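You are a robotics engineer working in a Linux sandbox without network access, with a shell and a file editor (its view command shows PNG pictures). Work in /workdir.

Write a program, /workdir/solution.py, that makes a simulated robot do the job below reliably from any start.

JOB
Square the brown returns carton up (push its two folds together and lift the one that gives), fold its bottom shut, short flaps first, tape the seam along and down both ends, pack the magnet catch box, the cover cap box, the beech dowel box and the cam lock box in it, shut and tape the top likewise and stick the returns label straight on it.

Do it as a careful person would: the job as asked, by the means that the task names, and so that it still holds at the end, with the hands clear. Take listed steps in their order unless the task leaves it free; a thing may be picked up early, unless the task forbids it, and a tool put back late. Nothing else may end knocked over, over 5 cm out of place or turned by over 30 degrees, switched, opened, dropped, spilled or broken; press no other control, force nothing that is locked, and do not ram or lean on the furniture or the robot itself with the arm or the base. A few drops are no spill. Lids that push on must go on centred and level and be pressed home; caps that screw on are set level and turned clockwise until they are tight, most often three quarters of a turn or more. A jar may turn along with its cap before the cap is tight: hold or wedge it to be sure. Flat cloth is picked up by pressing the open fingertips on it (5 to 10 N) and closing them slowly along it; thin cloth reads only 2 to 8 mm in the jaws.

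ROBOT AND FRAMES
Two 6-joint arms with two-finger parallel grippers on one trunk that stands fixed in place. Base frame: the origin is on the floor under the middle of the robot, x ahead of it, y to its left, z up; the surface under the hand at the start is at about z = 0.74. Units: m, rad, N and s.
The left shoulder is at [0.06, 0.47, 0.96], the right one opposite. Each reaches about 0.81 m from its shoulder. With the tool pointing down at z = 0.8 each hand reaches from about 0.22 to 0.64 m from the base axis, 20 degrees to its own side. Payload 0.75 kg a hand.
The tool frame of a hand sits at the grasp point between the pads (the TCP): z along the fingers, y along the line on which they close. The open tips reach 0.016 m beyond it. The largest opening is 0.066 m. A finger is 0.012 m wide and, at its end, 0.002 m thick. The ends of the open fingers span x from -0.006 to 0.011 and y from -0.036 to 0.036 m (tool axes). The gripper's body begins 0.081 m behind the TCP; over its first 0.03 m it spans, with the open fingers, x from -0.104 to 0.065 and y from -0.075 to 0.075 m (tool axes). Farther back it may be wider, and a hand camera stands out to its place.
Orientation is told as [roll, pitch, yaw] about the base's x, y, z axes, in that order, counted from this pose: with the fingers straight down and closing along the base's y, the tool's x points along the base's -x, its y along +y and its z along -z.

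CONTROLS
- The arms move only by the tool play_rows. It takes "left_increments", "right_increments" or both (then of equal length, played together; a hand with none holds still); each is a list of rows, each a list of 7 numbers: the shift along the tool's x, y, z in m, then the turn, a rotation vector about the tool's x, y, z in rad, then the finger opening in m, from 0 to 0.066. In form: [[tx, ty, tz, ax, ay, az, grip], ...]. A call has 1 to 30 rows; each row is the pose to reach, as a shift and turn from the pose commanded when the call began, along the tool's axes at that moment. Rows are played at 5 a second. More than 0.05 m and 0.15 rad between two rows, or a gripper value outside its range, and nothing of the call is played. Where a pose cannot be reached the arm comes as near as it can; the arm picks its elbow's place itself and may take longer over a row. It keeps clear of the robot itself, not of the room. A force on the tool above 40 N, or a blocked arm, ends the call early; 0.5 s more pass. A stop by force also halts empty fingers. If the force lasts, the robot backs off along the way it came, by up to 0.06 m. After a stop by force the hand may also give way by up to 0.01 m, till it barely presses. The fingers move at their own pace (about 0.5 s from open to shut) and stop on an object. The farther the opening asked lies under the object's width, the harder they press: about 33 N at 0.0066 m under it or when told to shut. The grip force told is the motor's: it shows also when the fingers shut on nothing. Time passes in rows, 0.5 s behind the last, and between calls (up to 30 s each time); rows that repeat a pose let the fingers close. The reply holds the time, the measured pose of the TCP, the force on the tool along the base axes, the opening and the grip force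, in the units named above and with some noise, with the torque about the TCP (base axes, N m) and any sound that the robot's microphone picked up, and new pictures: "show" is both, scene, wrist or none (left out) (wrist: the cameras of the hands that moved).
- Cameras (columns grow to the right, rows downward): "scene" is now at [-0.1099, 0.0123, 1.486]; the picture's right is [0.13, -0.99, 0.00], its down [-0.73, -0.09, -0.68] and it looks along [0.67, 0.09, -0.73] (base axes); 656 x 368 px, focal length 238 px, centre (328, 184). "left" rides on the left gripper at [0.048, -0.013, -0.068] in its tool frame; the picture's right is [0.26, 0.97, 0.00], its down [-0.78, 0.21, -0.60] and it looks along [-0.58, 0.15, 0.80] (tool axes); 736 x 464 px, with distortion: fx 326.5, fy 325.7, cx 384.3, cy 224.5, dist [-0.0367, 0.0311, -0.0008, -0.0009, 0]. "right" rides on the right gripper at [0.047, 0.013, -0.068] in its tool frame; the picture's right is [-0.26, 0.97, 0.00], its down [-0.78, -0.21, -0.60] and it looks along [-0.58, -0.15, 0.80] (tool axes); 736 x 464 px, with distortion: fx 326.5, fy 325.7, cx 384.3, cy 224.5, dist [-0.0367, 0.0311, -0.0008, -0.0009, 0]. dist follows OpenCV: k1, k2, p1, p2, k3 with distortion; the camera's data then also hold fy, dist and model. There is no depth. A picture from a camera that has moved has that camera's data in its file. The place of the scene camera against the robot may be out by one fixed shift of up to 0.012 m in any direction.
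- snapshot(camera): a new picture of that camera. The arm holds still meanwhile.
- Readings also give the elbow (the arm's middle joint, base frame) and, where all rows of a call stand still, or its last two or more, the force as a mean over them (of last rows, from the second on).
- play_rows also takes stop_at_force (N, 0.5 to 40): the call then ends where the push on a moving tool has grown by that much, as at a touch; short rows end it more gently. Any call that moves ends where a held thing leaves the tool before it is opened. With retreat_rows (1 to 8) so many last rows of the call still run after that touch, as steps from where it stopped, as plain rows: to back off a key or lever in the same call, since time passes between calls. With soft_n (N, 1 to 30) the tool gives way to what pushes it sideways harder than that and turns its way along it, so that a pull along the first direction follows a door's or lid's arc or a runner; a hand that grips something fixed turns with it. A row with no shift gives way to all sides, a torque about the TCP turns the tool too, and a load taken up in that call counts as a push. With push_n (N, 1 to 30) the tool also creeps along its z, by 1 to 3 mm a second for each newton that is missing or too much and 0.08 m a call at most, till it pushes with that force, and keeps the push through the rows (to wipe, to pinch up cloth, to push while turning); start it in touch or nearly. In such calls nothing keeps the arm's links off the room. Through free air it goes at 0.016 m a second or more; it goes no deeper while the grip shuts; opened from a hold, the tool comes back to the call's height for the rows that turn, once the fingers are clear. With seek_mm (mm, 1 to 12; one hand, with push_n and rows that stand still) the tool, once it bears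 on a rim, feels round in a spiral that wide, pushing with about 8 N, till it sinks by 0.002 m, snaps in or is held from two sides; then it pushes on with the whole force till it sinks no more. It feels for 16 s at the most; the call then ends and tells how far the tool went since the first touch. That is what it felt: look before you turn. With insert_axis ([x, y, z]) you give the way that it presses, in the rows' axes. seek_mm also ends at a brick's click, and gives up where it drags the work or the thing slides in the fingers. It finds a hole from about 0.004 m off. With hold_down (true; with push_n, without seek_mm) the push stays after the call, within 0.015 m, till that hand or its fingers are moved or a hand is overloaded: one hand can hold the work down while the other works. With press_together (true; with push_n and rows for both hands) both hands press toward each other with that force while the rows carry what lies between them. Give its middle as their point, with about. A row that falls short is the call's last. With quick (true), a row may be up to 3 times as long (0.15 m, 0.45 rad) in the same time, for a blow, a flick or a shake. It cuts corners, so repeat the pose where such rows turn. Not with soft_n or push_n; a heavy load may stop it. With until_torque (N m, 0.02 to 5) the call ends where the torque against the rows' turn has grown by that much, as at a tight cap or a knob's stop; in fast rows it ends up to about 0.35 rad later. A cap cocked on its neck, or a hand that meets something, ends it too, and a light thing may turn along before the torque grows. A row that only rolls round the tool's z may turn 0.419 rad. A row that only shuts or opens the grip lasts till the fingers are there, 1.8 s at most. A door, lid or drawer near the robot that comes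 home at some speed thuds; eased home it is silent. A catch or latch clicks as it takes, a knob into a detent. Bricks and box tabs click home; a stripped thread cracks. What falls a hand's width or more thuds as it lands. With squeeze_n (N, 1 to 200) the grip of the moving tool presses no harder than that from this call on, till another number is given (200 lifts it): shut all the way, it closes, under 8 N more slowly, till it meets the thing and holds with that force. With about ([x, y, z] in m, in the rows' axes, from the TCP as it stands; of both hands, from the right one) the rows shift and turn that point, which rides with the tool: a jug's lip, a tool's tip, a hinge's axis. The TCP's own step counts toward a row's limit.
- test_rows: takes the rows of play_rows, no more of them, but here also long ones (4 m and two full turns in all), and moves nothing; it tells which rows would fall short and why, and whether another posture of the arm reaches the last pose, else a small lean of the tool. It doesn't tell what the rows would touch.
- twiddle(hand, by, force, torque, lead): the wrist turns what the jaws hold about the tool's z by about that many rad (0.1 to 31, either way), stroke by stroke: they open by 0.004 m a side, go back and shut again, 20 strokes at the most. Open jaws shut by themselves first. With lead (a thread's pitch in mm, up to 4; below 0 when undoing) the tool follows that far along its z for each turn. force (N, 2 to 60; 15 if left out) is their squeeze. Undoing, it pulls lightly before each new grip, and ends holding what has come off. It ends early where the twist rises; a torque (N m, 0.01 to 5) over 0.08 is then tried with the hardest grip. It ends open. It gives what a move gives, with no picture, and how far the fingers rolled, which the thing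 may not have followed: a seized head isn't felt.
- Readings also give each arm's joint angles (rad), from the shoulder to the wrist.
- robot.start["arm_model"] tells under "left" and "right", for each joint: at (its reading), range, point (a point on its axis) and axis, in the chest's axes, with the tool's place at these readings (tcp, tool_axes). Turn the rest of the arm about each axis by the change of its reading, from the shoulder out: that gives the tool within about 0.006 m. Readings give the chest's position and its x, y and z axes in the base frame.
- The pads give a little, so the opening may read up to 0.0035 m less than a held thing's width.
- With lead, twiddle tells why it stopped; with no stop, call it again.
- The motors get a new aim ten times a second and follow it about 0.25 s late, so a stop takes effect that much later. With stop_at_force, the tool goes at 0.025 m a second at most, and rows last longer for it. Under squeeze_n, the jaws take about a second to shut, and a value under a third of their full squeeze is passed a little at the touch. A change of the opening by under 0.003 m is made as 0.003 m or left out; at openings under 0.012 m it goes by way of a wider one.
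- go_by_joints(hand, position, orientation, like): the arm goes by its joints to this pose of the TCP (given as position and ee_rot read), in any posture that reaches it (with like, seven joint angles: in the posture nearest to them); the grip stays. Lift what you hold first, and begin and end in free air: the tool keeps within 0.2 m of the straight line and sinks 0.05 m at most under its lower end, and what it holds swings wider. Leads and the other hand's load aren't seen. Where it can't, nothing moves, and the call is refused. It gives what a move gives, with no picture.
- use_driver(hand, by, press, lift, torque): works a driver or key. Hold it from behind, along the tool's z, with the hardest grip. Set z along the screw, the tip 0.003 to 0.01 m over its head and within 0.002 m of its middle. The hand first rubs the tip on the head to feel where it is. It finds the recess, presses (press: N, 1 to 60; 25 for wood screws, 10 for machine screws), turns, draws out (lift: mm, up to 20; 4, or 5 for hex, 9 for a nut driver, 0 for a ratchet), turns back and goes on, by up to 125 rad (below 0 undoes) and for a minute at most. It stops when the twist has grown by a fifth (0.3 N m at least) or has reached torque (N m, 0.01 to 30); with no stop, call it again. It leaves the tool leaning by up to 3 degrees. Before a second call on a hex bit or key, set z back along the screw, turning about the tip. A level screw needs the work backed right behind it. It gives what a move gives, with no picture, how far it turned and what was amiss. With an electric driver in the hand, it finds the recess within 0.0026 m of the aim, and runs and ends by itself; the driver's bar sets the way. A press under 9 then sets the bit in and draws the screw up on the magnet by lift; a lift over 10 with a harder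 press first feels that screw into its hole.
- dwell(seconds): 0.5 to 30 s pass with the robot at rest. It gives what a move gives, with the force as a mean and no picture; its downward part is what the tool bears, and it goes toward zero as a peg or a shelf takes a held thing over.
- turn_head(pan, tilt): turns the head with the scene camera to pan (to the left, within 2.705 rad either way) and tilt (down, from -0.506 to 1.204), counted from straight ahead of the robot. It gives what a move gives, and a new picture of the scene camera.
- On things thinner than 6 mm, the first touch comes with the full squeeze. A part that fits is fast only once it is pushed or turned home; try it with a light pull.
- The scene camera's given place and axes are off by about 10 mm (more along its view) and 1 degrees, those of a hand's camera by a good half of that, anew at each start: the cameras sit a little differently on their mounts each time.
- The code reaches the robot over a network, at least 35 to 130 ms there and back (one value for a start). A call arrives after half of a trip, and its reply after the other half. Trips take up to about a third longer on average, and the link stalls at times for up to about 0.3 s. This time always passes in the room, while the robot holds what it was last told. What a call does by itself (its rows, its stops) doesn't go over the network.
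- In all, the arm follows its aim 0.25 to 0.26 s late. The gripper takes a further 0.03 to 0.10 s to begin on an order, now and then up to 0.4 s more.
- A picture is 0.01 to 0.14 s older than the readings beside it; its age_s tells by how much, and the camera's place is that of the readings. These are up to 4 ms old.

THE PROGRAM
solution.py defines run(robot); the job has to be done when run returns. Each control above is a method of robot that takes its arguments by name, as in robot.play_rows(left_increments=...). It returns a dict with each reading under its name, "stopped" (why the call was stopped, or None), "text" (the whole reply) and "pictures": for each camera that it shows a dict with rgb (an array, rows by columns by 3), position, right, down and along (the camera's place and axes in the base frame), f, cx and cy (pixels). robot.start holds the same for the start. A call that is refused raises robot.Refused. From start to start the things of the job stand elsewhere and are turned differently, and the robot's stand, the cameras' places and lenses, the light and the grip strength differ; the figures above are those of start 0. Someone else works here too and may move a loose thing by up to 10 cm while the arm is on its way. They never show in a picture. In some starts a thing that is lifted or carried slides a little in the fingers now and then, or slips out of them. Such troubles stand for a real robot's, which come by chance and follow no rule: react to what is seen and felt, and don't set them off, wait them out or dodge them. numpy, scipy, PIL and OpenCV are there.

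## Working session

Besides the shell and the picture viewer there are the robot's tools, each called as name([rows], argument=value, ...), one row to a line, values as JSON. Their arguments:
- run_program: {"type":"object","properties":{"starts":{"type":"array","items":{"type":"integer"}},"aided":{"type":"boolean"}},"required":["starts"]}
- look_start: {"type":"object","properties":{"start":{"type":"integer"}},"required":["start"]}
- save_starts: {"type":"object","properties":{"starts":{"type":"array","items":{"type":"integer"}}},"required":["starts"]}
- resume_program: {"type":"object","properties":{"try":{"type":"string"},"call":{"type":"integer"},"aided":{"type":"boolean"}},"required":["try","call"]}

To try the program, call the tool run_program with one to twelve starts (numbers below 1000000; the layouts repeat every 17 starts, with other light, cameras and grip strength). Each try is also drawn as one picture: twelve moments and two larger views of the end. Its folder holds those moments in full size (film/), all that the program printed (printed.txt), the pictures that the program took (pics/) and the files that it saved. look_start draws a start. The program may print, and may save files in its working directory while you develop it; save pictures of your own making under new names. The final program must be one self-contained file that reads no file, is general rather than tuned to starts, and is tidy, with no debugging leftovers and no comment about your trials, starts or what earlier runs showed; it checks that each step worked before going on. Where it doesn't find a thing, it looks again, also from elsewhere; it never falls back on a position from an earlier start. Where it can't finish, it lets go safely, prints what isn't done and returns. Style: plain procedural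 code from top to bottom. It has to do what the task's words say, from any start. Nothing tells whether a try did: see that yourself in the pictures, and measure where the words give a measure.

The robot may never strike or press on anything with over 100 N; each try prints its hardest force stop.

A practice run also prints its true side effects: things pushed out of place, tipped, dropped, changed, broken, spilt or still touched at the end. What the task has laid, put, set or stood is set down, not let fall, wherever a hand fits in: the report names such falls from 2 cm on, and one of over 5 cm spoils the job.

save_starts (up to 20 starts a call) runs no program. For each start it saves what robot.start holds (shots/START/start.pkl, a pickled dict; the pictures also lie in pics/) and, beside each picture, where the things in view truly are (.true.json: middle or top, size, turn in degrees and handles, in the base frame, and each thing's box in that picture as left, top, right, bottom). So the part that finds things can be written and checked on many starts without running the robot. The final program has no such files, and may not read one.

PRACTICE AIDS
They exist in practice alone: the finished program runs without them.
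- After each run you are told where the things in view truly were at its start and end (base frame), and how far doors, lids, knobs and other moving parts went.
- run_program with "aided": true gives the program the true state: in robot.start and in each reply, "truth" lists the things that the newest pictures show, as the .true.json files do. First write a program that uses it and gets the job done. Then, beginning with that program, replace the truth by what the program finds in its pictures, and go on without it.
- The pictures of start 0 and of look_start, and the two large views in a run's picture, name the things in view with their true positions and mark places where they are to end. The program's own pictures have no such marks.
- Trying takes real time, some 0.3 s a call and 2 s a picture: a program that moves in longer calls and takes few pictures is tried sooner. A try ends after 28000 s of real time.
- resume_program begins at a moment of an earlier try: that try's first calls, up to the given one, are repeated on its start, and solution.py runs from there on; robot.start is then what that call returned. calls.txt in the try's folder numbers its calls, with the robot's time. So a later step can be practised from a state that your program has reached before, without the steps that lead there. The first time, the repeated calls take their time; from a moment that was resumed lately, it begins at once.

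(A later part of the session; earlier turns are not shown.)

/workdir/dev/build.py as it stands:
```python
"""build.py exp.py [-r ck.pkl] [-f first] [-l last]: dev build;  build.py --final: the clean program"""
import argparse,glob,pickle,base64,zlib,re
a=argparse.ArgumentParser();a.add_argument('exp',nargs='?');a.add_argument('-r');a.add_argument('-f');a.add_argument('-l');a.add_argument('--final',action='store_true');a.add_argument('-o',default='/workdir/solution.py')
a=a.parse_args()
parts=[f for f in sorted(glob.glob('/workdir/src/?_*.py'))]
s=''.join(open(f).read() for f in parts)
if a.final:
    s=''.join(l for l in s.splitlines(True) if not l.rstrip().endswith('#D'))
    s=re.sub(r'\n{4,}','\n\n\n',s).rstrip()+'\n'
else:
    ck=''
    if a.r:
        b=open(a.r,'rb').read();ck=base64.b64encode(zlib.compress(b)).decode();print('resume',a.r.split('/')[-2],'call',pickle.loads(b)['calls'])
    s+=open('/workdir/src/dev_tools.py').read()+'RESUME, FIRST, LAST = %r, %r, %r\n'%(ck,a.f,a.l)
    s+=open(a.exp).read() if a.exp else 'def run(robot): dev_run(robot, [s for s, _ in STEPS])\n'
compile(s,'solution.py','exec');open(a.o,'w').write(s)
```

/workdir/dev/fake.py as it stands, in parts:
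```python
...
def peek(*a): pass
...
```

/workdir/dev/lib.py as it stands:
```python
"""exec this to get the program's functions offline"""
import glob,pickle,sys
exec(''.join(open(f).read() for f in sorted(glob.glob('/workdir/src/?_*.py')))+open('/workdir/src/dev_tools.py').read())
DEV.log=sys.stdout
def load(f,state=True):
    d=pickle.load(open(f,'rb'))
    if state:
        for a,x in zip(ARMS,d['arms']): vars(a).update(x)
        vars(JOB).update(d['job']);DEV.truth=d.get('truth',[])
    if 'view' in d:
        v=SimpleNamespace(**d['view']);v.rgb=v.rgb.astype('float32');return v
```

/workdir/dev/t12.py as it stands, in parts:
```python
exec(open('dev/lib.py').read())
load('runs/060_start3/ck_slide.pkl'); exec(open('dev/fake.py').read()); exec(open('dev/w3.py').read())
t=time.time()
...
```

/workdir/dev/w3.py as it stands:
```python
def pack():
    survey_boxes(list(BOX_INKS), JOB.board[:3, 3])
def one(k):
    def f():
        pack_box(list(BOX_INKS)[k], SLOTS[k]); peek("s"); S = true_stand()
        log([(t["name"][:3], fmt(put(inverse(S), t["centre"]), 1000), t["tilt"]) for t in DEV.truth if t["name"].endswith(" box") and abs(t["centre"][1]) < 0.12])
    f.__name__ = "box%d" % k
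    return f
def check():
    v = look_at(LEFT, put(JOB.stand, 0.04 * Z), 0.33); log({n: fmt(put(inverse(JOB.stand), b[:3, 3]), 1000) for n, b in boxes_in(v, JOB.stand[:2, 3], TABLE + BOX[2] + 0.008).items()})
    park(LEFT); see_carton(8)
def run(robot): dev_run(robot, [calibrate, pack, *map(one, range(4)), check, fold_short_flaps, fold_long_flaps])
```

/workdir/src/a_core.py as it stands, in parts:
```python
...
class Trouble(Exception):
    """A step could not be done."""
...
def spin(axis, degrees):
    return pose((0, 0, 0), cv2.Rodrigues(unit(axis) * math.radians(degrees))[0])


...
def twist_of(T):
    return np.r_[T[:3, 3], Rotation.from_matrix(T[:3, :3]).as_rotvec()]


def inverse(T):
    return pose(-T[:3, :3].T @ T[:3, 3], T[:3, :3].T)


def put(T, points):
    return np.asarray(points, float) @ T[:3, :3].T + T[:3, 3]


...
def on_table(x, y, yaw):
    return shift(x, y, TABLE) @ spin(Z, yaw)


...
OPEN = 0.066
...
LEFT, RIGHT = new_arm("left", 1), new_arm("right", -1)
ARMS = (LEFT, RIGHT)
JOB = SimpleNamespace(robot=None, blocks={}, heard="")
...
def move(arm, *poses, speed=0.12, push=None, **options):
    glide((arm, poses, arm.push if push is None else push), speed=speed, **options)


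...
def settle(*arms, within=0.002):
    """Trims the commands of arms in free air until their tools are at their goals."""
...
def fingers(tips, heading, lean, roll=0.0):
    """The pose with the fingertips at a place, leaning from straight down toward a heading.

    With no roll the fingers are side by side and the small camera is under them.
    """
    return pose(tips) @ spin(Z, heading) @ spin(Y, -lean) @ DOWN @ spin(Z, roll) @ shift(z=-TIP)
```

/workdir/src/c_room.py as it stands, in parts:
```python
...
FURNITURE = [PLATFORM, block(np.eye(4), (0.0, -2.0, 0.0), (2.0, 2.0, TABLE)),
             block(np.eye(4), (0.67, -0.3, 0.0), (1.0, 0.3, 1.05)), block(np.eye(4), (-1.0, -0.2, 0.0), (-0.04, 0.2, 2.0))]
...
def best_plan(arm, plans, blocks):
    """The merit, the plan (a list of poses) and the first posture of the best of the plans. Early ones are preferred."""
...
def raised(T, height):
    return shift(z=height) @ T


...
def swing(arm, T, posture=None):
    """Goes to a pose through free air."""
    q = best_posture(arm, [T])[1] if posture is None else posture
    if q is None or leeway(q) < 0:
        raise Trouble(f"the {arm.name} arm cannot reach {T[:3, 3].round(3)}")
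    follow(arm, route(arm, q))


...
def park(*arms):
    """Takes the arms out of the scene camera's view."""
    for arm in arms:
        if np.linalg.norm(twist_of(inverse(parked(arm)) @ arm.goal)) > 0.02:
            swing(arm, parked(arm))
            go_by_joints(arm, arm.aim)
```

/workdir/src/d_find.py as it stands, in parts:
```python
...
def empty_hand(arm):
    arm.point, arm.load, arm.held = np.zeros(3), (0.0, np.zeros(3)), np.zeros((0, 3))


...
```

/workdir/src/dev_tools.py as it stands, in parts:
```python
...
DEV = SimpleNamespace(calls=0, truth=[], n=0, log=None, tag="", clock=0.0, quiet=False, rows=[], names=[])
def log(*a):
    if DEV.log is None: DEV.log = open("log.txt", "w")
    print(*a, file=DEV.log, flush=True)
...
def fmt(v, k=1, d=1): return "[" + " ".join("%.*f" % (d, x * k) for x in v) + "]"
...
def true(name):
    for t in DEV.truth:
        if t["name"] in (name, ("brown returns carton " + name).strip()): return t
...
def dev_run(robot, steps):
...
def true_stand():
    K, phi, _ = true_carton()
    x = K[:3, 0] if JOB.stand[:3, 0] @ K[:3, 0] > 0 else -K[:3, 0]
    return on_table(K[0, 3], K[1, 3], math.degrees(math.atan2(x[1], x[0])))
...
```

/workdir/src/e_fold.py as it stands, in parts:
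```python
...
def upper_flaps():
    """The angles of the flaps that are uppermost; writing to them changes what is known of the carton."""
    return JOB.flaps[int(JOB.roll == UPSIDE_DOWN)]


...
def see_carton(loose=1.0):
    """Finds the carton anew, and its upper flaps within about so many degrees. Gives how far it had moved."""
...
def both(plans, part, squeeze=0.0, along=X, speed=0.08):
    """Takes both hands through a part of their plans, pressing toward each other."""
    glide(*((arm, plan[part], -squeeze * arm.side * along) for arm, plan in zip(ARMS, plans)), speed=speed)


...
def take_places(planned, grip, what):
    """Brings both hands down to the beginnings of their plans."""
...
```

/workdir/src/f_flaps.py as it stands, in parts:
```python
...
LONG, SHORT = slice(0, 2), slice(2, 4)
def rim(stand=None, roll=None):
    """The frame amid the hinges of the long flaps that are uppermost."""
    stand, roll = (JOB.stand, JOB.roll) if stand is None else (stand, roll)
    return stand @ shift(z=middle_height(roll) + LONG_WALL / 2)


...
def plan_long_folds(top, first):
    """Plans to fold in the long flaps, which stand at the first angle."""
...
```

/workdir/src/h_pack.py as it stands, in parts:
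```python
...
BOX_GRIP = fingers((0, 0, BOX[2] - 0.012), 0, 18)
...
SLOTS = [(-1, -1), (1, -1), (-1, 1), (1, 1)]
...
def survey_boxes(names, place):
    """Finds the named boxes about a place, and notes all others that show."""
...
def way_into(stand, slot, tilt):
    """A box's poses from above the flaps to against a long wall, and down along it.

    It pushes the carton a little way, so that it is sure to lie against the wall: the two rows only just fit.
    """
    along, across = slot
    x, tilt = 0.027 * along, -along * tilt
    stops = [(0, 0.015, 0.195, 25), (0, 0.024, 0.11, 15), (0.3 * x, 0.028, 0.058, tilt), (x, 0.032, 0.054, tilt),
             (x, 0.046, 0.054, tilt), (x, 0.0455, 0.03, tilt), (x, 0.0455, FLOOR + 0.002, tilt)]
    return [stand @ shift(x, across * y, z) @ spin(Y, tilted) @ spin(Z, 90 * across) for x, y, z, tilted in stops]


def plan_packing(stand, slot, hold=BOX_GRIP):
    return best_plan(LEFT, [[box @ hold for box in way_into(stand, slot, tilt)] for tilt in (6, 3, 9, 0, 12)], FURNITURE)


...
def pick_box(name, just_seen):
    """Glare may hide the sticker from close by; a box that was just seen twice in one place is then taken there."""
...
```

View /workdir/dev/v.png

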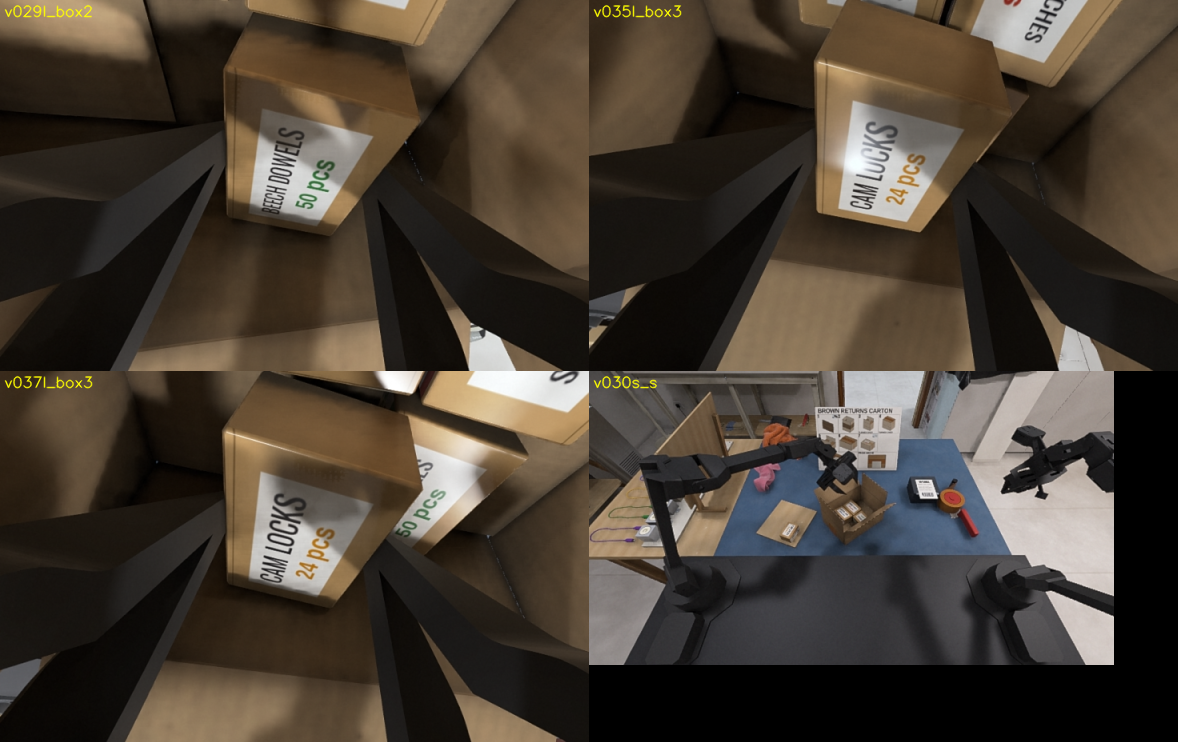

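```bash
cd /workdir; python3 - <<'E'
import json,pickle
d=json.load(open('shots/3/pics/000_scene.true.json'))
print([k for k in d])
for t in d['things']:
    if 'inside' in t['name'] or 'cam lock' in t['name'] or 'label' in t['name']: print(t)
for k in d:
    if k!='things': print(k,str(d[k])[:900])
v=pickle.load(open('runs/063_start3/v030s_s.pkl','rb'))
for t in v['truth']:
    if 'inside' in t['name'] : print(t)
E
```

```text
['time_s', 'things']
{'name': 'brown returns carton inside', 'top': [0.365, 0.005, 0.818], 'size': [0.198, 0.138], 'yaw': -90.0}
{'name': 'cam lock box', 'centre': [0.315, 0.263, 0.767], 'size': [0.072, 0.048, 0.036], 'yaw': 159.0, 'tilt': 0, 'foot_top_z': [0.749, 0.785], 'box': [204, 209, 230, 235]}
{'name': 'returns label', 'centre': [0.514, -0.335, 0.815], 'size': [0.076, 0.114, 0.0], 'yaw': -90.0, 'tilt': 0, 'foot_top_z': [0.814, 0.816], 'box': [366, 130, 394, 154]}
time_s 0.0
{'name': 'brown returns carton inside', 'top': [0.389, 0.001, 0.748], 'size': [0.198, 0.138], 'yaw': -52.0}
```

```bash
cd /workdir; python3 - <<'E'
s=open('src/h_pack.py').read()
s=s.replace("x, tilt = 0.027 * along, -along * tilt","x, tilt = 0.033 * along, -along * tilt")
s=s.replace("for tilt in (6, 3, 9, 0, 12)], FURNITURE)","for tilt in (8, 6, 11, 4)], FURNITURE)")
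s+='''

def plan_closing_up(stand, arm):
    """The open fingers go down behind the two boxes at the arm's end, and push them toward the middle."""
    end = stand @ spin(Z, 90 - 90 * arm.side)
    stops = ((0.066, 0.2), (0.066, 0.12), (0.067, 0.052), (0.071, 0.036), (0.06, 0.036))
    return best_plan(arm, [[end @ fingers((x, 0, z), 0, lean, 180) for x, z in stops] for lean in (22, 19)], FURNITURE)


def close_up_boxes():
    """Pushes the boxes together, so that the short flaps can swing down past them."""
    for arm in ARMS:
        see_carton()
        score, plan, posture = plan_closing_up(JOB.stand, arm)
        log("   closing up", round(score, 2))  #D
        if score <= 0:
            raise Trouble(f"the {arm.name} arm finds no way into the carton")
        arm.grip = OPEN
        swing(arm, plan[0], posture)
        move(arm, *plan[1:3], speed=0.08)
        settle(arm)
        move(arm, *plan[3:], plan[-1], speed=0.02)
        peek("closed", arm)  #D
        move(arm, *plan[2::-1], speed=0.1)
        park(arm)
'''
open('src/h_pack.py','w').write(s)
s=open('dev/w3.py').read()
s=s.replace("def check():\n","def check():\n    close_up_boxes(); peek('s'); S = true_stand()\n    log([(t['name'][:3], fmt(put(inverse(S), t['centre']), 1000), t['tilt']) for t in DEV.truth if t['name'].endswith(' box')])\n")
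open('dev/w3.py','w').write(s)
E
cat > dev/t13.py <<'E'
exec(open('dev/lib.py').read())
load('runs/060_start3/ck_slide.pkl'); JOB.blocks={}
def row(f,h):
    print(' h',h)
    for x in (0.33,0.35,0.37,0.39,0.41):
        print('  %.2f'%x,' '.join('%5.2f'%max(-1,f(on_table(x,y,h))) for y in (-0.11,-0.08,-0.05,-0.02,0.01,0.04)))
for name,f in (('L',lambda S:plan_closing_up(S,LEFT)[0]),('R',lambda S:plan_closing_up(S,RIGHT)[0]),('pack',lambda S:min(plan_packing(S,s)[0] for s in SLOTS))):
    print(name)
    for h in (130,): row(f,h)
E
python3 dev/t13.py; python3 dev/build.py dev/w3.py -r runs/063_start3/ck_box0.pkl
```

```text
L
 h 130
  0.33 -1.00 -1.00 -1.00  0.67  0.87  1.00
  0.35 -1.00 -1.00 -1.00  0.32  0.90  1.00
  0.37 -1.00 -1.00 -1.00 -1.00  0.74  0.92
  0.39 -1.00 -1.00 -1.00 -1.00  0.54  0.92
  0.41 -1.00 -1.00 -1.00 -1.00 -1.00  0.75
R
 h 130
  0.33  1.00  1.00  1.00  1.00  0.79 -1.00
  0.35  1.00  1.00  1.00  1.00  0.65 -1.00
  0.37  1.00  1.00  1.00  0.88  0.20 -1.00
  0.39  1.00  1.00  1.00  0.72 -1.00 -1.00
  0.41  1.00  1.00  0.90  0.25 -1.00 -1.00
pack
 h 130
  0.33 -1.00 -1.00 -0.04  0.81  0.99  1.00
  0.35 -1.00 -1.00 -1.00  0.63  0.95  1.00
  0.37 -1.00 -1.00 -1.00  0.41  0.88  1.00
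  0.39 -1.00 -1.00 -1.00 -0.12  0.77  0.93
  0.41 -1.00 -1.00 -1.00 -1.00  0.54  0.85
resume 063_start3 call 419
```

```bash
cd /workdir; python3 - <<'E'
s=open('src/h_pack.py').read()
i=s.index("def plan_closing_up(")
s=s[:i]+'''def plan_closing_up(stand, side):
    """The merit, plan, posture and arm for open fingers to push the two boxes at one end toward the middle."""
    end = stand @ spin(Z, 90 - 90 * side)
    stops = ((0.066, 0.2), (0.066, 0.12), (0.067, 0.052), (0.071, 0.036), (0.06, 0.036))
    plans = [[end @ fingers((x, 0, z), 0, lean, 180) for x, z in stops] for lean in (22, 19)]
    return max(((*best_plan(arm, plans, FURNITURE), arm) for arm in ARMS), key=lambda each: each[0])


def close_up_boxes():
    """Pushes the boxes together, so that the short flaps can swing down past them."""
    for side in (1, -1):
        see_carton()
        score, plan, posture, arm = plan_closing_up(JOB.stand, side)
        log("   closing up", arm.name, round(score, 2))  #D
        if score <= 0:
            raise Trouble("the arms find no way into the carton")
        park(RIGHT if arm is LEFT else LEFT)
        arm.grip = OPEN
        swing(arm, plan[0], posture)
        move(arm, *plan[1:3], speed=0.08)
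        settle(arm)
        move(arm, *plan[3:], plan[-1], speed=0.02)
        peek("closed", arm)  #D
        move(arm, *plan[2::-1], speed=0.1)
        park(arm)
'''
open('src/h_pack.py','w').write(s)
s=open('dev/t13.py').read()
s=s.replace("plan_closing_up(S,LEFT)","plan_closing_up(S,1)").replace("plan_closing_up(S,RIGHT)","plan_closing_up(S,-1)").replace("for h in (130,)","for h in (130,) if name!='pack' else (90,110,150)")
open('dev/t13.py','w').write(s)
E
python3 dev/t13.py; python3 dev/build.py dev/w3.py -r runs/063_start3/ck_box0.pkl
```

```text
L
 h 130
  0.33  1.00  1.00  1.00  1.00  0.94  1.00
  0.35  1.00  1.00  1.00  1.00  0.90  1.00
  0.37  1.00  1.00  1.00  0.99  0.74  0.92
  0.39  1.00  1.00  1.00  0.83  0.54  0.92
  0.41  1.00  1.00  0.97  0.65 -1.00  0.75
R
 h 130
  0.33  1.00  1.00  1.00  1.00  0.79  0.23
  0.35  1.00  1.00  1.00  1.00  0.65  0.09
  0.37  1.00  1.00  1.00  0.88  0.20 -0.04
  0.39  1.00  1.00  1.00  0.72 -0.04 -0.16
  0.41  1.00  1.00  0.90  0.25 -0.15 -0.27
pack
 h 90
  0.33 -1.00 -1.00 -1.00  0.61  0.95  1.00
  0.35 -1.00 -1.00 -1.00  0.32  0.88  1.00
  0.37 -1.00 -1.00 -1.00 -1.00  0.66  0.86
  0.39 -1.00 -1.00 -1.00 -1.00  0.35  0.87
  0.41 -1.00 -1.00 -1.00 -1.00 -1.00  0.61
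 h 110
  0.33 -1.00 -1.00  0.21  0.84  0.99  1.00
  0.35 -1.00 -1.00 -1.00  0.62  0.93  1.00
  0.37 -1.00 -1.00 -1.00  0.32  0.86  1.00
  0.39 -1.00 -1.00 -1.00 -1.00  0.63  0.92
  0.41 -1.00 -1.00 -1.00 -1.00  0.28  0.82
 h 150
  0.33 -1.00 -1.00 -1.00  0.58  0.96  1.00
  0.35 -1.00 -1.00 -1.00  0.34  0.86  1.00
  0.37 -1.00 -1.00 -1.00 -1.00  0.74  0.93
  0.39 -1.00 -1.00 -1.00 -1.00  0.51  0.87
  0.41 -1.00 -1.00 -1.00 -1.00  0.15  0.80
resume 063_start3 call 419
```

resume_program(try="063_start3", call=419, aided=true)

```text
start 3: the program ran to its end; ended at 802 s after 110 calls; force stops 0; side effects: none; picture: runs/064_start3/film.png
truly, at the start (base frame, m): brown returns carton middle [0.41, 0.005, 0.742], turned -90.0 degrees; magnet catch box middle [0.447, 0.315, 0.767], turned 159.0 degrees; brown returns carton inside top [0.365, 0.005, 0.818], turned -90.0 degrees; cover cap box middle [0.35, 0.353, 0.767], turned 159.0 degrees; beech dowel box middle [0.412, 0.225, 0.767], turned 159.0 degrees; cam lock box middle [0.315, 0.263, 0.767], turned 159.0 degrees; returns label middle [0.514, -0.335, 0.815], turned -90.0 degrees; returns board middle [0.381, 0.289, 0.744], turned 159.0 degrees; brown returns carton back bottom flap middle [0.321, -0.145, 0.751], turned to 0.0 degrees (shut 90.0, open 0.0); brown returns carton front bottom flap middle [0.321, 0.005, 0.742], turned to 0.0 degrees (shut 90.0, open 0.0); brown returns carton back wall middle [0.41, -0.145, 0.751], turned to 178.0 degrees (shut 90.0, open 0.0); brown returns carton left bottom flap middle [0.325, 0.035, 0.748], turned to 0.0 degrees (shut 90.0, open 0.0); brown returns carton left wall middle [0.41, 0.035, 0.748], turned to 2.0 degrees (shut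 90.0, open 0.0); brown returns carton back top flap middle [0.499, -0.145, 0.751], turned to 0.0 degrees (shut 90.0, open 0.0); brown returns carton front top flap middle [0.499, 0.005, 0.742], turned to 0.0 degrees (shut 90.0, open 0.0); brown returns carton left top flap middle [0.495, 0.035, 0.748], turned to 0.0 degrees (shut 90.0, open 0.0)
truly, at the end (base frame, m): brown returns carton middle [0.446, 0.049, 0.792], turned -52.0 degrees; magnet catch box middle [0.438, -0.005, 0.765], turned -143.0 degrees; brown returns carton inside top [0.385, 0.002, 0.748], turned -52.0 degrees; cover cap box middle [0.399, 0.044, 0.765], turned -139.0 degrees; beech dowel box middle [0.377, -0.051, 0.765], turned 39.0 degrees; cam lock box middle [0.339, -0.001, 0.765], turned 37.0 degrees; returns label middle [0.514, -0.335, 0.815], turned -90.0 degrees; red tape gun middle [0.443, -0.467, 0.769], turned 7.0 degrees; returns board middle [0.381, 0.289, 0.744], turned 159.0 degrees; brown returns carton left top flap middle [0.321, 0.085, 0.877], turned to 0.0 degrees (shut 90.0, open 0.0); label feeder middle [0.54, -0.335, 0.777], turned -90.0 degrees; brown returns carton back top flap middle [0.308, -0.062, 0.873], turned to -37.7 degrees (shut 90.0, open 0.0); brown returns carton right top flap middle [0.451, -0.084, 0.877], turned to 0.0 degrees (shut 90.0, open 0.0); brown returns carton left wall middle [0.321, 0.085, 0.792], turned to 88.1 degrees (shut 90.0, open 0.0)
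truly, parts that move: brown returns carton back bottom flap turns from 90 (shut) to 0 (open) degrees: 0 at the start, 0 to 90.3 on the way, 90.2 at the end; brown returns carton front bottom flap turns from 90 (shut) to 0 (open) degrees: 0 at the start, 0 to 90.3 on the way, 90.2 at the end; brown returns carton back wall turns from 90 (shut) to 0 (open) degrees: 178 at the start, 91.8 to 178 on the way, 91.9 at the end; brown returns carton left bottom flap turns from 90 (shut) to 0 (open) degrees: 0 at the start, 0 to 90.3 on the way, 89.9 at the end; brown returns carton left wall turns from 90 (shut) to 0 (open) degrees: 2 at the start, 2 to 88.2 on the way, 88.1 at the end; brown returns carton back top flap turns from 90 (shut) to 0 (open) degrees: 0 at the start, -37.8 to 0 on the way, -37.7 at the end; brown returns carton front top flap turns from 90 (shut) to 0 (open) degrees: 0 at the start, -36.9 to 0 on the way, -36.8 at the end; brown returns carton left top flap turns from 90 (shut) to 0 (open) degrees: 0 at the start, 0 to 0 on the way, 0 at the end
FAILED <run_path>.Trouble: the arms find no way into the carton
```

```bash
cd /workdir; dev/lg 064 box0 200 | grep -v "^    [0-9]* [lr] p" | grep -v "ink \|route\|l_box\|    box \[\|choose\|s_box\|s_wall" | tail -50 | cut -c1-160
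```

```text
== box0 call 419 t=0 real 0
    carton (0.373 -0.011 130.9) skew -1.6 flaps [-40 -39 -2 0] share 0.96 ERR [0.7 2.7] -0.3 skew -1.8
   packing 0.68
  v008s_s t=683 K[0.382 -0.006 0.792] x[-0.66 0.75 0.00] z[0.00 -0.00 1.00] phi=88.2 bt=-38 fb=90 ft=-37 lb=90
[('mag', '[-36.5 -37.4 25.0]', 0)]
== box1 call 444 t=683 real 46
    carton (0.383 -0.003 131.0) skew -1.7 flaps [-40 -39 -2 0] share 0.94 ERR [1.5 3.2] -0.3 skew -1.8
   packing 0.59
  v016s_s t=715 K[0.386 0.002 0.792] x[-0.61 0.79 0.00] z[0.00 -0.00 1.00] phi=88.2 bt=-38 fb=90 ft=-37 lb=90
[('mag', '[-36.1 -38.1 25.0]', 0), ('cov', '[28.7 -37.4 25.0]', 8)]
== box2 call 470 t=715 real 92
    carton (0.387 0.006 127.1) skew -2.0 flaps [-40 -39 -2 0] share 0.94 ERR [1.2 3.3] -0.4 skew -1.8
   packing 0.83
  v024s_s t=746 K[0.385 0.002 0.792] x[-0.61 0.80 0.00] z[-0.00 -0.00 1.00] phi=88.2 bt=-38 fb=90 ft=-37 lb=90
[('mag', '[-36.9 -38.2 25.0]', 0), ('cov', '[28.7 -37.9 25.0]', 8), ('bee', '[-28.7 38.6 25.0]', 9)]
== box3 call 494 t=746 real 141
    carton (0.387 0.005 127.1) skew -1.8 flaps [-40 -39 -2 0] share 0.95 ERR [1.2 2.8] -0.4 skew -1.8
   packing 0.81
  v032s_s t=780 K[0.386 0.001 0.792] x[-0.61 0.79 0.00] z[-0.00 -0.00 1.00] phi=88.1 bb=90 bt=-38 ft=-37 lb=90
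[('mag', '[-36.0 -37.8 25.0]', 0), ('cov', '[28.8 -37.1 25.0]', 8), ('bee', '[-35.3 38.6 25.0]', 0), ('cam', '[31.1 38.1 25.0]', 0)]
== check call 518 t=780 real 189
  v033s_check t=780 K[0.386 0.001 0.792] x[-0.61 0.79 0.00] z[-0.00 -0.00 1.00] phi=88.1 bb=90 bt=-38 ft=-37 lb=90
    carton (0.387 0.003 127.7) skew -1.6 flaps [-40 -39 -2 0] share 0.96 ERR [0.4 2.6] 0.2 skew -1.9
   closing up right 0.46
  v034r_closed t=795 
  v035s_check t=802 K[0.386 0.000 0.792] x[-0.61 0.79 -0.00] z[0.00 0.00 1.00] phi=88.1 bt=-38
    carton (0.387 0.004 127.4) skew -1.7 flaps [-40 -39 -2 1] share 0.95 ERR [1.2 3.1] -0.1 skew -1.9
   closing up left -0.18
FAILED <run_path>.Trouble: the arms find no way into the carton ['line 1725, in dev_run', 'line 1769, in check', 'line 1626, in close_up_boxes']
```

```bash
cd /workdir; python3 - <<'E'
s=open('src/h_pack.py').read()
s=s.replace("(0.071, 0.036), (0.06, 0.036))","(0.071, 0.036), (0.059, 0.036))").replace("0, lean, 180) for x, z in stops] for lean in (22, 19)]","0, *stance) for x, z in stops] for stance in ((25, 0), (22, 180))]")
s=s.replace("stops = ((0.066, 0.2), (0.066, 0.12), (0.067, 0.052), (0.071, 0.036)","stops = ((0.066, 0.2), (0.066, 0.12), (0.069, 0.052), (0.075, 0.036)")
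open('src/h_pack.py','w').write(s)
s=open('dev/t13.py').read()
s=s.replace(",('pack',lambda S:min(plan_packing(S,s)[0] for s in SLOTS))","")
open('dev/t13.py','w').write(s)
E
python3 dev/t13.py; python3 dev/build.py dev/w3.py -r runs/064_start3/ck_check.pkl
```

```text
L
 h 130
  0.33  1.00  1.00  1.00  1.00  0.94  1.00
  0.35  1.00  1.00  1.00  1.00  0.81  1.00
  0.37  1.00  1.00  1.00  0.98  0.64  0.90
  0.39  1.00  1.00  1.00  0.82  0.11  0.73
  0.41  1.00  1.00  0.96  0.64 -1.00  0.47
R
 h 130
  0.33  1.00  1.00  1.00  1.00  1.00  1.00
  0.35  1.00  1.00  1.00  0.94  1.00  1.00
  0.37  1.00  1.00  1.00  0.80  1.00  1.00
  0.39  1.00  1.00  0.99  0.65  0.90  1.00
  0.41  1.00  1.00  0.84  0.27  0.74  1.00
resume 064_start3 call 518
```

resume_program(try="064_start3", call=518, aided=true)

```text
start 3: the program ran to its end; ended at 901 s after 50 calls; force stops 0; side effects: none; picture: runs/065_start3/film.png
truly, at the start (base frame, m): brown returns carton middle [0.41, 0.005, 0.742], turned -90.0 degrees; magnet catch box middle [0.447, 0.315, 0.767], turned 159.0 degrees; brown returns carton inside top [0.365, 0.005, 0.818], turned -90.0 degrees; cover cap box middle [0.35, 0.353, 0.767], turned 159.0 degrees; beech dowel box middle [0.412, 0.225, 0.767], turned 159.0 degrees; cam lock box middle [0.315, 0.263, 0.767], turned 159.0 degrees; returns label middle [0.514, -0.335, 0.815], turned -90.0 degrees; returns board middle [0.381, 0.289, 0.744], turned 159.0 degrees; brown returns carton back bottom flap middle [0.321, -0.145, 0.751], turned to 0.0 degrees (shut 90.0, open 0.0); brown returns carton front bottom flap middle [0.321, 0.005, 0.742], turned to 0.0 degrees (shut 90.0, open 0.0); brown returns carton back wall middle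 [0.41, -0.145, 0.751], turned to 178.0 degrees (shut 90.0, open 0.0); brown returns carton left bottom flap middle [0.325, 0.035, 0.748], turned to 0.0 degrees (shut 90.0, open 0.0); brown returns carton left wall middle [0.41, 0.035, 0.748], turned to 2.0 degrees (shut 90.0, open 0.0); brown returns carton back top flap middle [0.499, -0.145, 0.751], turned to 0.0 degrees (shut 90.0, open 0.0); brown returns carton front top flap middle [0.499, 0.005, 0.742], turned to 0.0 degrees (shut 90.0, open 0.0); brown returns carton left top flap middle [0.495, 0.035, 0.748], turned to 0.0 degrees (shut 90.0, open 0.0)
truly, at the end (base frame, m): brown returns carton middle [0.463, 0.061, 0.792], turned -55.0 degrees; magnet catch box middle [0.448, 0.016, 0.765], turned -145.0 degrees; brown returns carton inside top [0.4, 0.017, 0.748], turned -55.0 degrees; cover cap box middle [0.418, 0.058, 0.765], turned -145.0 degrees; beech dowel box middle [0.385, -0.028, 0.765], turned 35.0 degrees; cam lock box middle [0.312, 0.264, 0.767], turned 157.0 degrees; returns label middle [0.514, -0.335, 0.815], turned -90.0 degrees; red tape gun middle [0.443, -0.467, 0.769], turned 7.0 degrees; returns board middle [0.381, 0.289, 0.744], turned 159.0 degrees; label feeder middle [0.54, -0.335, 0.777], turned -90.0 degrees; brown returns carton left wall middle [0.341, 0.103, 0.792], turned to 88.2 degrees (shut 90.0, open 0.0); brown returns carton left top flap middle [0.363, 0.072, 0.838], turned to 91.9 degrees (shut 90.0, open 0.0)
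truly, parts that move: brown returns carton back bottom flap turns from 90 (shut) to 0 (open) degrees: 0 at the start, 0 to 90.3 on the way, 90.2 at the end; brown returns carton front bottom flap turns from 90 (shut) to 0 (open) degrees: 0 at the start, 0 to 90.3 on the way, 90.2 at the end; brown returns carton back wall turns from 90 (shut) to 0 (open) degrees: 178 at the start, 91.8 to 178 on the way, 91.8 at the end; brown returns carton left bottom flap turns from 90 (shut) to 0 (open) degrees: 0 at the start, 0 to 90.3 on the way, 89.9 at the end; brown returns carton left wall turns from 90 (shut) to 0 (open) degrees: 2 at the start, 2 to 88.2 on the way, 88.2 at the end; brown returns carton back top flap turns from 90 (shut) to 0 (open) degrees: 0 at the start, -37.8 to 90.4 on the way, 51.7 at the end; brown returns carton front top flap turns from 90 (shut) to 0 (open) degrees: 0 at the start, -36.9 to 90.4 on the way, 52.1 at the end; brown returns carton left top flap turns from 90 (shut) to 0 (open) degrees: 0 at the start, -0.6 to 154.7 on the way, 91.9 at the end
```

```bash
cd /workdir; dev/lg 065 check 200 | grep -v "^    [0-9]* [lr] p" | grep -v "route\|l_box\|choose\|s_box\|s_wall" | tail -50 | cut -c1-160
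```

```text
== check call 518 t=0 real 0
  v001s_check t=0 K[0.386 0.001 0.792] x[-0.61 0.79 0.00] z[-0.00 -0.00 1.00] phi=88.1 bb=90 bt=-38 ft=-37 lb=90
    carton (0.387 0.004 127.5) skew -1.7 flaps [-40 -39 -2 0] share 0.97 ERR [0.4 2.7] 0.0 skew -1.9
   closing up right 0.58
  v002r_closed t=796 
  v003s_check t=803 K[0.386 0.001 0.792] x[-0.61 0.79 0.00] z[0.00 0.00 1.00] phi=88.1 bt=-38
    carton (0.387 0.004 127.2) skew -1.9 flaps [-40 -39 -2 0] share 0.94 ERR [1.3 3.2] -0.3 skew -1.9
   closing up left 0.86
  v004l_closed t=813 
  v005s_s t=820 K[0.386 0.001 0.792] x[-0.61 0.79 0.00] z[0.00 0.00 1.00] phi=88.1 bt=-38
[('mag', '[-26.2 -37.7 25.0]', 8), ('cov', '[24.8 -35.2 25.0]', 4), ('bee', '[-25.7 38.7 25.0]', 8), ('cam', '[254.0 -101.0 27.0]', 0)]
  v006l_check t=826 
    box [-1.6 -0.2 0.5 -13.0 -1.4 30.6] 0.96
    box [0.9 0.8 0.3 3.3 -1.6 -52.0] 1.00
    box [1.4 -1.0 0.3 -7.3 -0.9 56.5] 0.71
    box [-0.7 -0.4 -1.9 -6.8 8.3 55.5] 0.36
    box [-0.0 1.4 -2.6 3.4 4.7 -74.0] 0.39
    ink [-0.53 0.81 -0.24] [0.368 -0.041 0.748]
    ink [-0.74 0.06 0.67] [0.398 0.043 0.748]
{'beech dowel box': '[-24.3 42.6 8.5]', 'cover cap box': '[25.1 -31.7 8.3]'}
  v007s_check t=832 K[0.386 0.001 0.792] x[-0.61 0.79 0.00] z[0.00 0.00 1.00] phi=88.1 bt=-38
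    carton (0.387 0.004 127.2) skew -1.8 flaps [-40 -39 -2 -0] share 0.93 ERR [1.4 3.1] -0.2 skew -1.9
== fold_short_flaps call 545 t=832 real 50
   places fold the short flaps 1.0
  v008s_bent t=846 K[0.386 0.001 0.792] x[-0.61 0.79 0.00] z[-0.00 -0.00 1.00] phi=88.1 bb=90 fb=90 lb=90 lt=154 rb=90 rt=156
  v009s_fold_short_flaps t=864 K[0.386 0.001 0.792] x[-0.61 0.79 -0.00] z[0.00 0.00 1.00] phi=88.2 bt=-38 lt=92
    carton (0.388 0.004 127.5) skew -2.2 flaps [-40 -39 90 90] share 0.92 ERR [1.7 2.6] -0.2 skew -1.8
== fold_long_flaps call 556 t=864 real 90
   places fold the long flaps 1.0
  v010s_bent t=882 K[0.403 0.017 0.792] x[-0.57 0.82 -0.00] z[-0.00 -0.00 1.00] phi=88.2 bb=90 bt=88 fb=90 ft=90 lt=92 rt=92
  v011s_fold_long_flaps t=901 K[0.401 0.015 0.792] x[-0.57 0.82 0.00] z[-0.00 -0.00 1.00] phi=88.2 lt=92
    carton (0.403 0.017 124.9) skew -2.5 flaps [50 51 90 90] share 0.95 ERR [1.5 2.4] 0.2 skew -1.8
== end call 568 t=901 real 140
```

```bash
cd /workdir; sed -n '/^== fold_long/,$p' runs/065_start3/log.txt | cut -c1-130 | head -14; python3 - <<'E'
exec(open('dev/lib.py').read())
from PIL import Image
ims=[]
for f in ('v008s_bent','v009s_fold_short_flaps','v010s_bent','v011s_fold_long_flaps'):
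    v=load('runs/065_start3/%s.pkl'%f); ims.append(cv2.resize(v.rgb.astype('uint8')[40:200,230:430],None,fx=2.6,fy=2.6,interpolation=cv2.INTER_CUBIC))
Image.fromarray(np.vstack([np.hstack(ims[:2]),np.hstack(ims[2:])])).save('dev/v.png')
load('runs/065_start3/ck_fold_long_flaps.pkl')
for arm,p in zip(ARMS,plan_long_folds(rim(),-40)[1]): print((inverse(rim())@p[3])[:3,:].round(2))
E
```

```text
== fold_long_flaps call 556 t=864 real 90
   places fold the long flaps 1.0
    557 l p[0.503 0.095 0.866] e[1.2 4.2 -0.3] r[0.2 -0.3 -0.0] f[-11 7 1] w0.0 q[0.5 0.8 1.0 0.7 1.3 1.4]
    route 2 0.0 [0.249 0.012]
    558 r p[0.237 -0.112 0.920] e[-38.0 -28.6 53.8] r[-0.0 -0.0 -0.1] f[-0 -0 3] w0.0 q[1.3 -0.1 2.3 -0.9 0.5 -1.7]
    559 r p[0.275 -0.083 0.867] e[-0.1 0.4 1.3] r[0.3 -0.0 -0.3] f[-3 -6 2] w0.0 q[1.2 0.2 2.2 -1.1 0.4 -1.5]
    560 l p[0.429 0.032 0.847] e[10.2 4.8 12.2] r[-0.8 -1.1 0.7] f[6 3 10] w0.0 q[0.6 0.7 1.3 0.8 1.0 1.4]
    560 r p[0.364 -0.013 0.850] e[5.0 5.8 15.4] r[1.8 -1.2 -0.2] f[3 3 12] w0.0 q[1.1 0.5 1.8 -1.0 0.3 -1.8]
  v010s_bent t=882 K[0.403 0.017 0.792] x[-0.57 0.82 -0.00] z[-0.00 -0.00 1.00] phi=88.2 bb=90 bt=88 fb=90 ft=90 lt=92 rt=92
    563 l p[0.430 0.037 0.914] e[0.9 1.4 -0.3] r[0.4 0.1 -0.0] f[-2 1 -5] w0.0 q[0.6 0.7 1.2 0.7 1.2 1.6]
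    563 r p[0.348 -0.028 0.913] e[0.4 -0.5 -1.5] r[-0.2 -0.0 -0.1] f[0 0 -6] w0.0 q[1.1 0.3 1.8 -0.6 0.5 -2.2]
    564 l p[0.270 0.419 1.060] e[-0.1 -1.0 0.4] r[0.1 0.3 -0.0] f[4 -1 4] w0.0 q[0.2 -0.7 2.2 0.1 1.3 -0.2]
    566 r p[0.271 -0.419 1.059] e[0.8 0.6 -1.0] r[-0.1 0.3 0.0] f[5 2 3] w0.0 q[0.2 -0.7 2.2 0.1 1.3 -0.2]
  v011s_fold_long_flaps t=901 K[0.401 0.015 0.792] x[-0.57 0.82 0.00] z[-0.00 -0.00 1.00] phi=88.2 lt=92
[[-0.38  0.87 -0.32  0.01]
 [ 0.66  0.5   0.56 -0.09]
 [ 0.64  0.   -0.77  0.05]]
[[-0.   -1.   -0.    0.  ]
 [-0.77 -0.   -0.64  0.09]
 [ 0.64  0.   -0.77  0.05]]
```

View /workdir/dev/v.png

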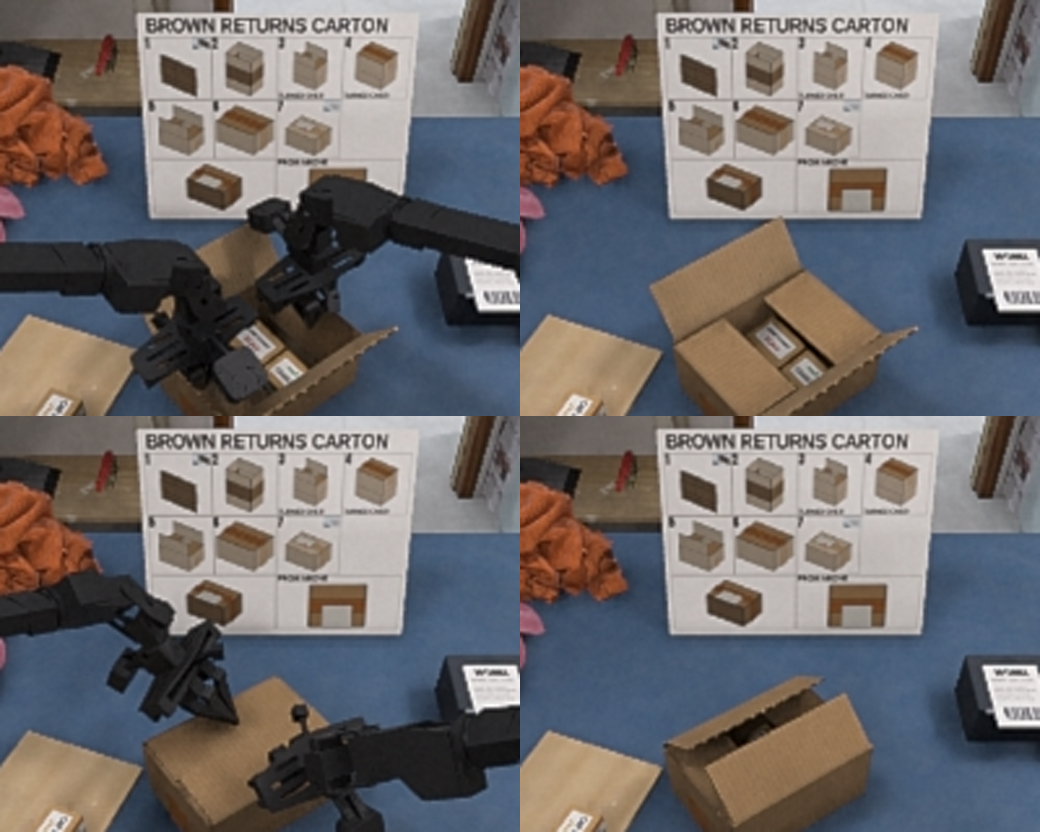

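```bash
cd /workdir; cat > dev/w4.py <<'E'
def lifts():
    name = "cam lock box"; survey_boxes([name], JOB.board[:3, 3])
    global set_grip
    plain = set_grip
    for k in range(16):
        force = (12, 28)[k % 2]
        set_grip = lambda arm, o, **kw: plain(arm, o, **({"squeeze_n": force} if kw else {}))
        try:
            hold = pick_box(name, False); r = JOB.robot.dwell(seconds=0.5)
            log("LIFT", force, "ff", r["left_finger_force"], "fz", r["left_force"][2], fmt(twist_of(hold @ inverse(BOX_GRIP)), 1000))
            move(LEFT, raised(LEFT.goal, -0.059), speed=0.06); plain(LEFT, OPEN); box = LEFT.goal @ inverse(hold); empty_hand(LEFT)
            move(LEFT, raised(LEFT.goal, 0.07)); JOB.boxes[name] = box; JOB.blocks[name] = []
        except Lost:
            log("LIFT", force, "LOST"); empty_hand(LEFT); survey_boxes([name], JOB.board[:3, 3])
    set_grip = plain; park(LEFT)
def slow_long():
    plans = take_places(plan_long_folds(rim(), -40), 0.0, "x")
    for k in range(1, 10):
        both(plans, slice(k, k + 1), speed=0.04); peek("k%d" % k)
    both(plans, slice(-5, None), speed=0.06); upper_flaps()[LONG] = 52; park(LEFT, RIGHT); see_carton(12)
def run(robot): dev_run(robot, [close_up_boxes, lifts, fold_short_flaps, slow_long])
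E
python3 dev/build.py dev/w4.py -r runs/064_start3/ck_check.pkl -f close_up_boxes
```

```text
resume 064_start3 call 518
```

resume_program(try="064_start3", call=518, aided=true)

```text
start 3: the program ran to its end; ended at 1111 s after 294 calls; force stops 0; side effects: none; picture: runs/066_start3/film.png
truly, at the start (base frame, m): brown returns carton middle [0.41, 0.005, 0.742], turned -90.0 degrees; magnet catch box middle [0.447, 0.315, 0.767], turned 159.0 degrees; brown returns carton inside top [0.365, 0.005, 0.818], turned -90.0 degrees; cover cap box middle [0.35, 0.353, 0.767], turned 159.0 degrees; beech dowel box middle [0.412, 0.225, 0.767], turned 159.0 degrees; cam lock box middle [0.315, 0.263, 0.767], turned 159.0 degrees; returns label middle [0.514, -0.335, 0.815], turned -90.0 degrees; returns board middle [0.381, 0.289, 0.744], turned 159.0 degrees; brown returns carton back bottom flap middle [0.321, -0.145, 0.751], turned to 0.0 degrees (shut 90.0, open 0.0); brown returns carton front bottom flap middle [0.321, 0.005, 0.742], turned to 0.0 degrees (shut 90.0, open 0.0); brown returns carton back wall middle [0.41, -0.145, 0.751], turned to 178.0 degrees (shut 90.0, open 0.0); brown returns carton left bottom flap middle [0.325, 0.035, 0.748], turned to 0.0 degrees (shut 90.0, open 0.0); brown returns carton left wall middle [0.41, 0.035, 0.748], turned to 2.0 degrees (shut 90.0, open 0.0); brown returns carton back top flap middle [0.499, -0.145, 0.751], turned to 0.0 degrees (shut 90.0, open 0.0); brown returns carton front top flap middle [0.499, 0.005, 0.742], turned to 0.0 degrees (shut 90.0, open 0.0); brown returns carton left top flap middle [0.495, 0.035, 0.748], turned to 0.0 degrees (shut 90.0, open 0.0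)
truly, at the end (base frame, m): brown returns carton middle [0.45, 0.053, 0.792], turned -54.0 degrees; magnet catch box middle [0.436, 0.006, 0.765], turned -142.0 degrees; cam lock box middle [0.333, 0.258, 0.767], turned 155.0 degrees; returns label middle [0.514, -0.335, 0.815], turned -90.0 degrees; red tape gun middle [0.443, -0.467, 0.769], turned 7.0 degrees; returns board middle [0.381, 0.289, 0.744], turned 159.0 degrees; label feeder middle [0.54, -0.335, 0.777], turned -90.0 degrees; brown returns carton left wall middle [0.326, 0.091, 0.792], turned to 88.2 degrees (shut 90.0, open 0.0); brown returns carton left top flap middle [0.35, 0.061, 0.838], turned to 92.0 degrees (shut 90.0, open 0.0)
truly, parts that move: brown returns carton back bottom flap turns from 90 (shut) to 0 (open) degrees: 0 at the start, 0 to 90.3 on the way, 90.2 at the end; brown returns carton front bottom flap turns from 90 (shut) to 0 (open) degrees: 0 at the start, 0 to 90.2 on the way, 90.2 at the end; brown returns carton back wall turns from 90 (shut) to 0 (open) degrees: 178 at the start, 91.8 to 178 on the way, 91.8 at the end; brown returns carton left bottom flap turns from 90 (shut) to 0 (open) degrees: 0 at the start, 0 to 90 on the way, 89.9 at the end; brown returns carton left wall turns from 90 (shut) to 0 (open) degrees: 2 at the start, 2 to 88.2 on the way, 88.2 at the end; brown returns carton back top flap turns from 90 (shut) to 0 (open) degrees: 0 at the start, -37.7 to 90.4 on the way, 45.6 at the end; brown returns carton front top flap turns from 90 (shut) to 0 (open) degrees: 0 at the start, -36.9 to 90.4 on the way, 45.4 at the end; brown returns carton left top flap turns from 90 (shut) to 0 (open) degrees: 0 at the start, -0.6 to 154.8 on the way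, 92 at the end
```

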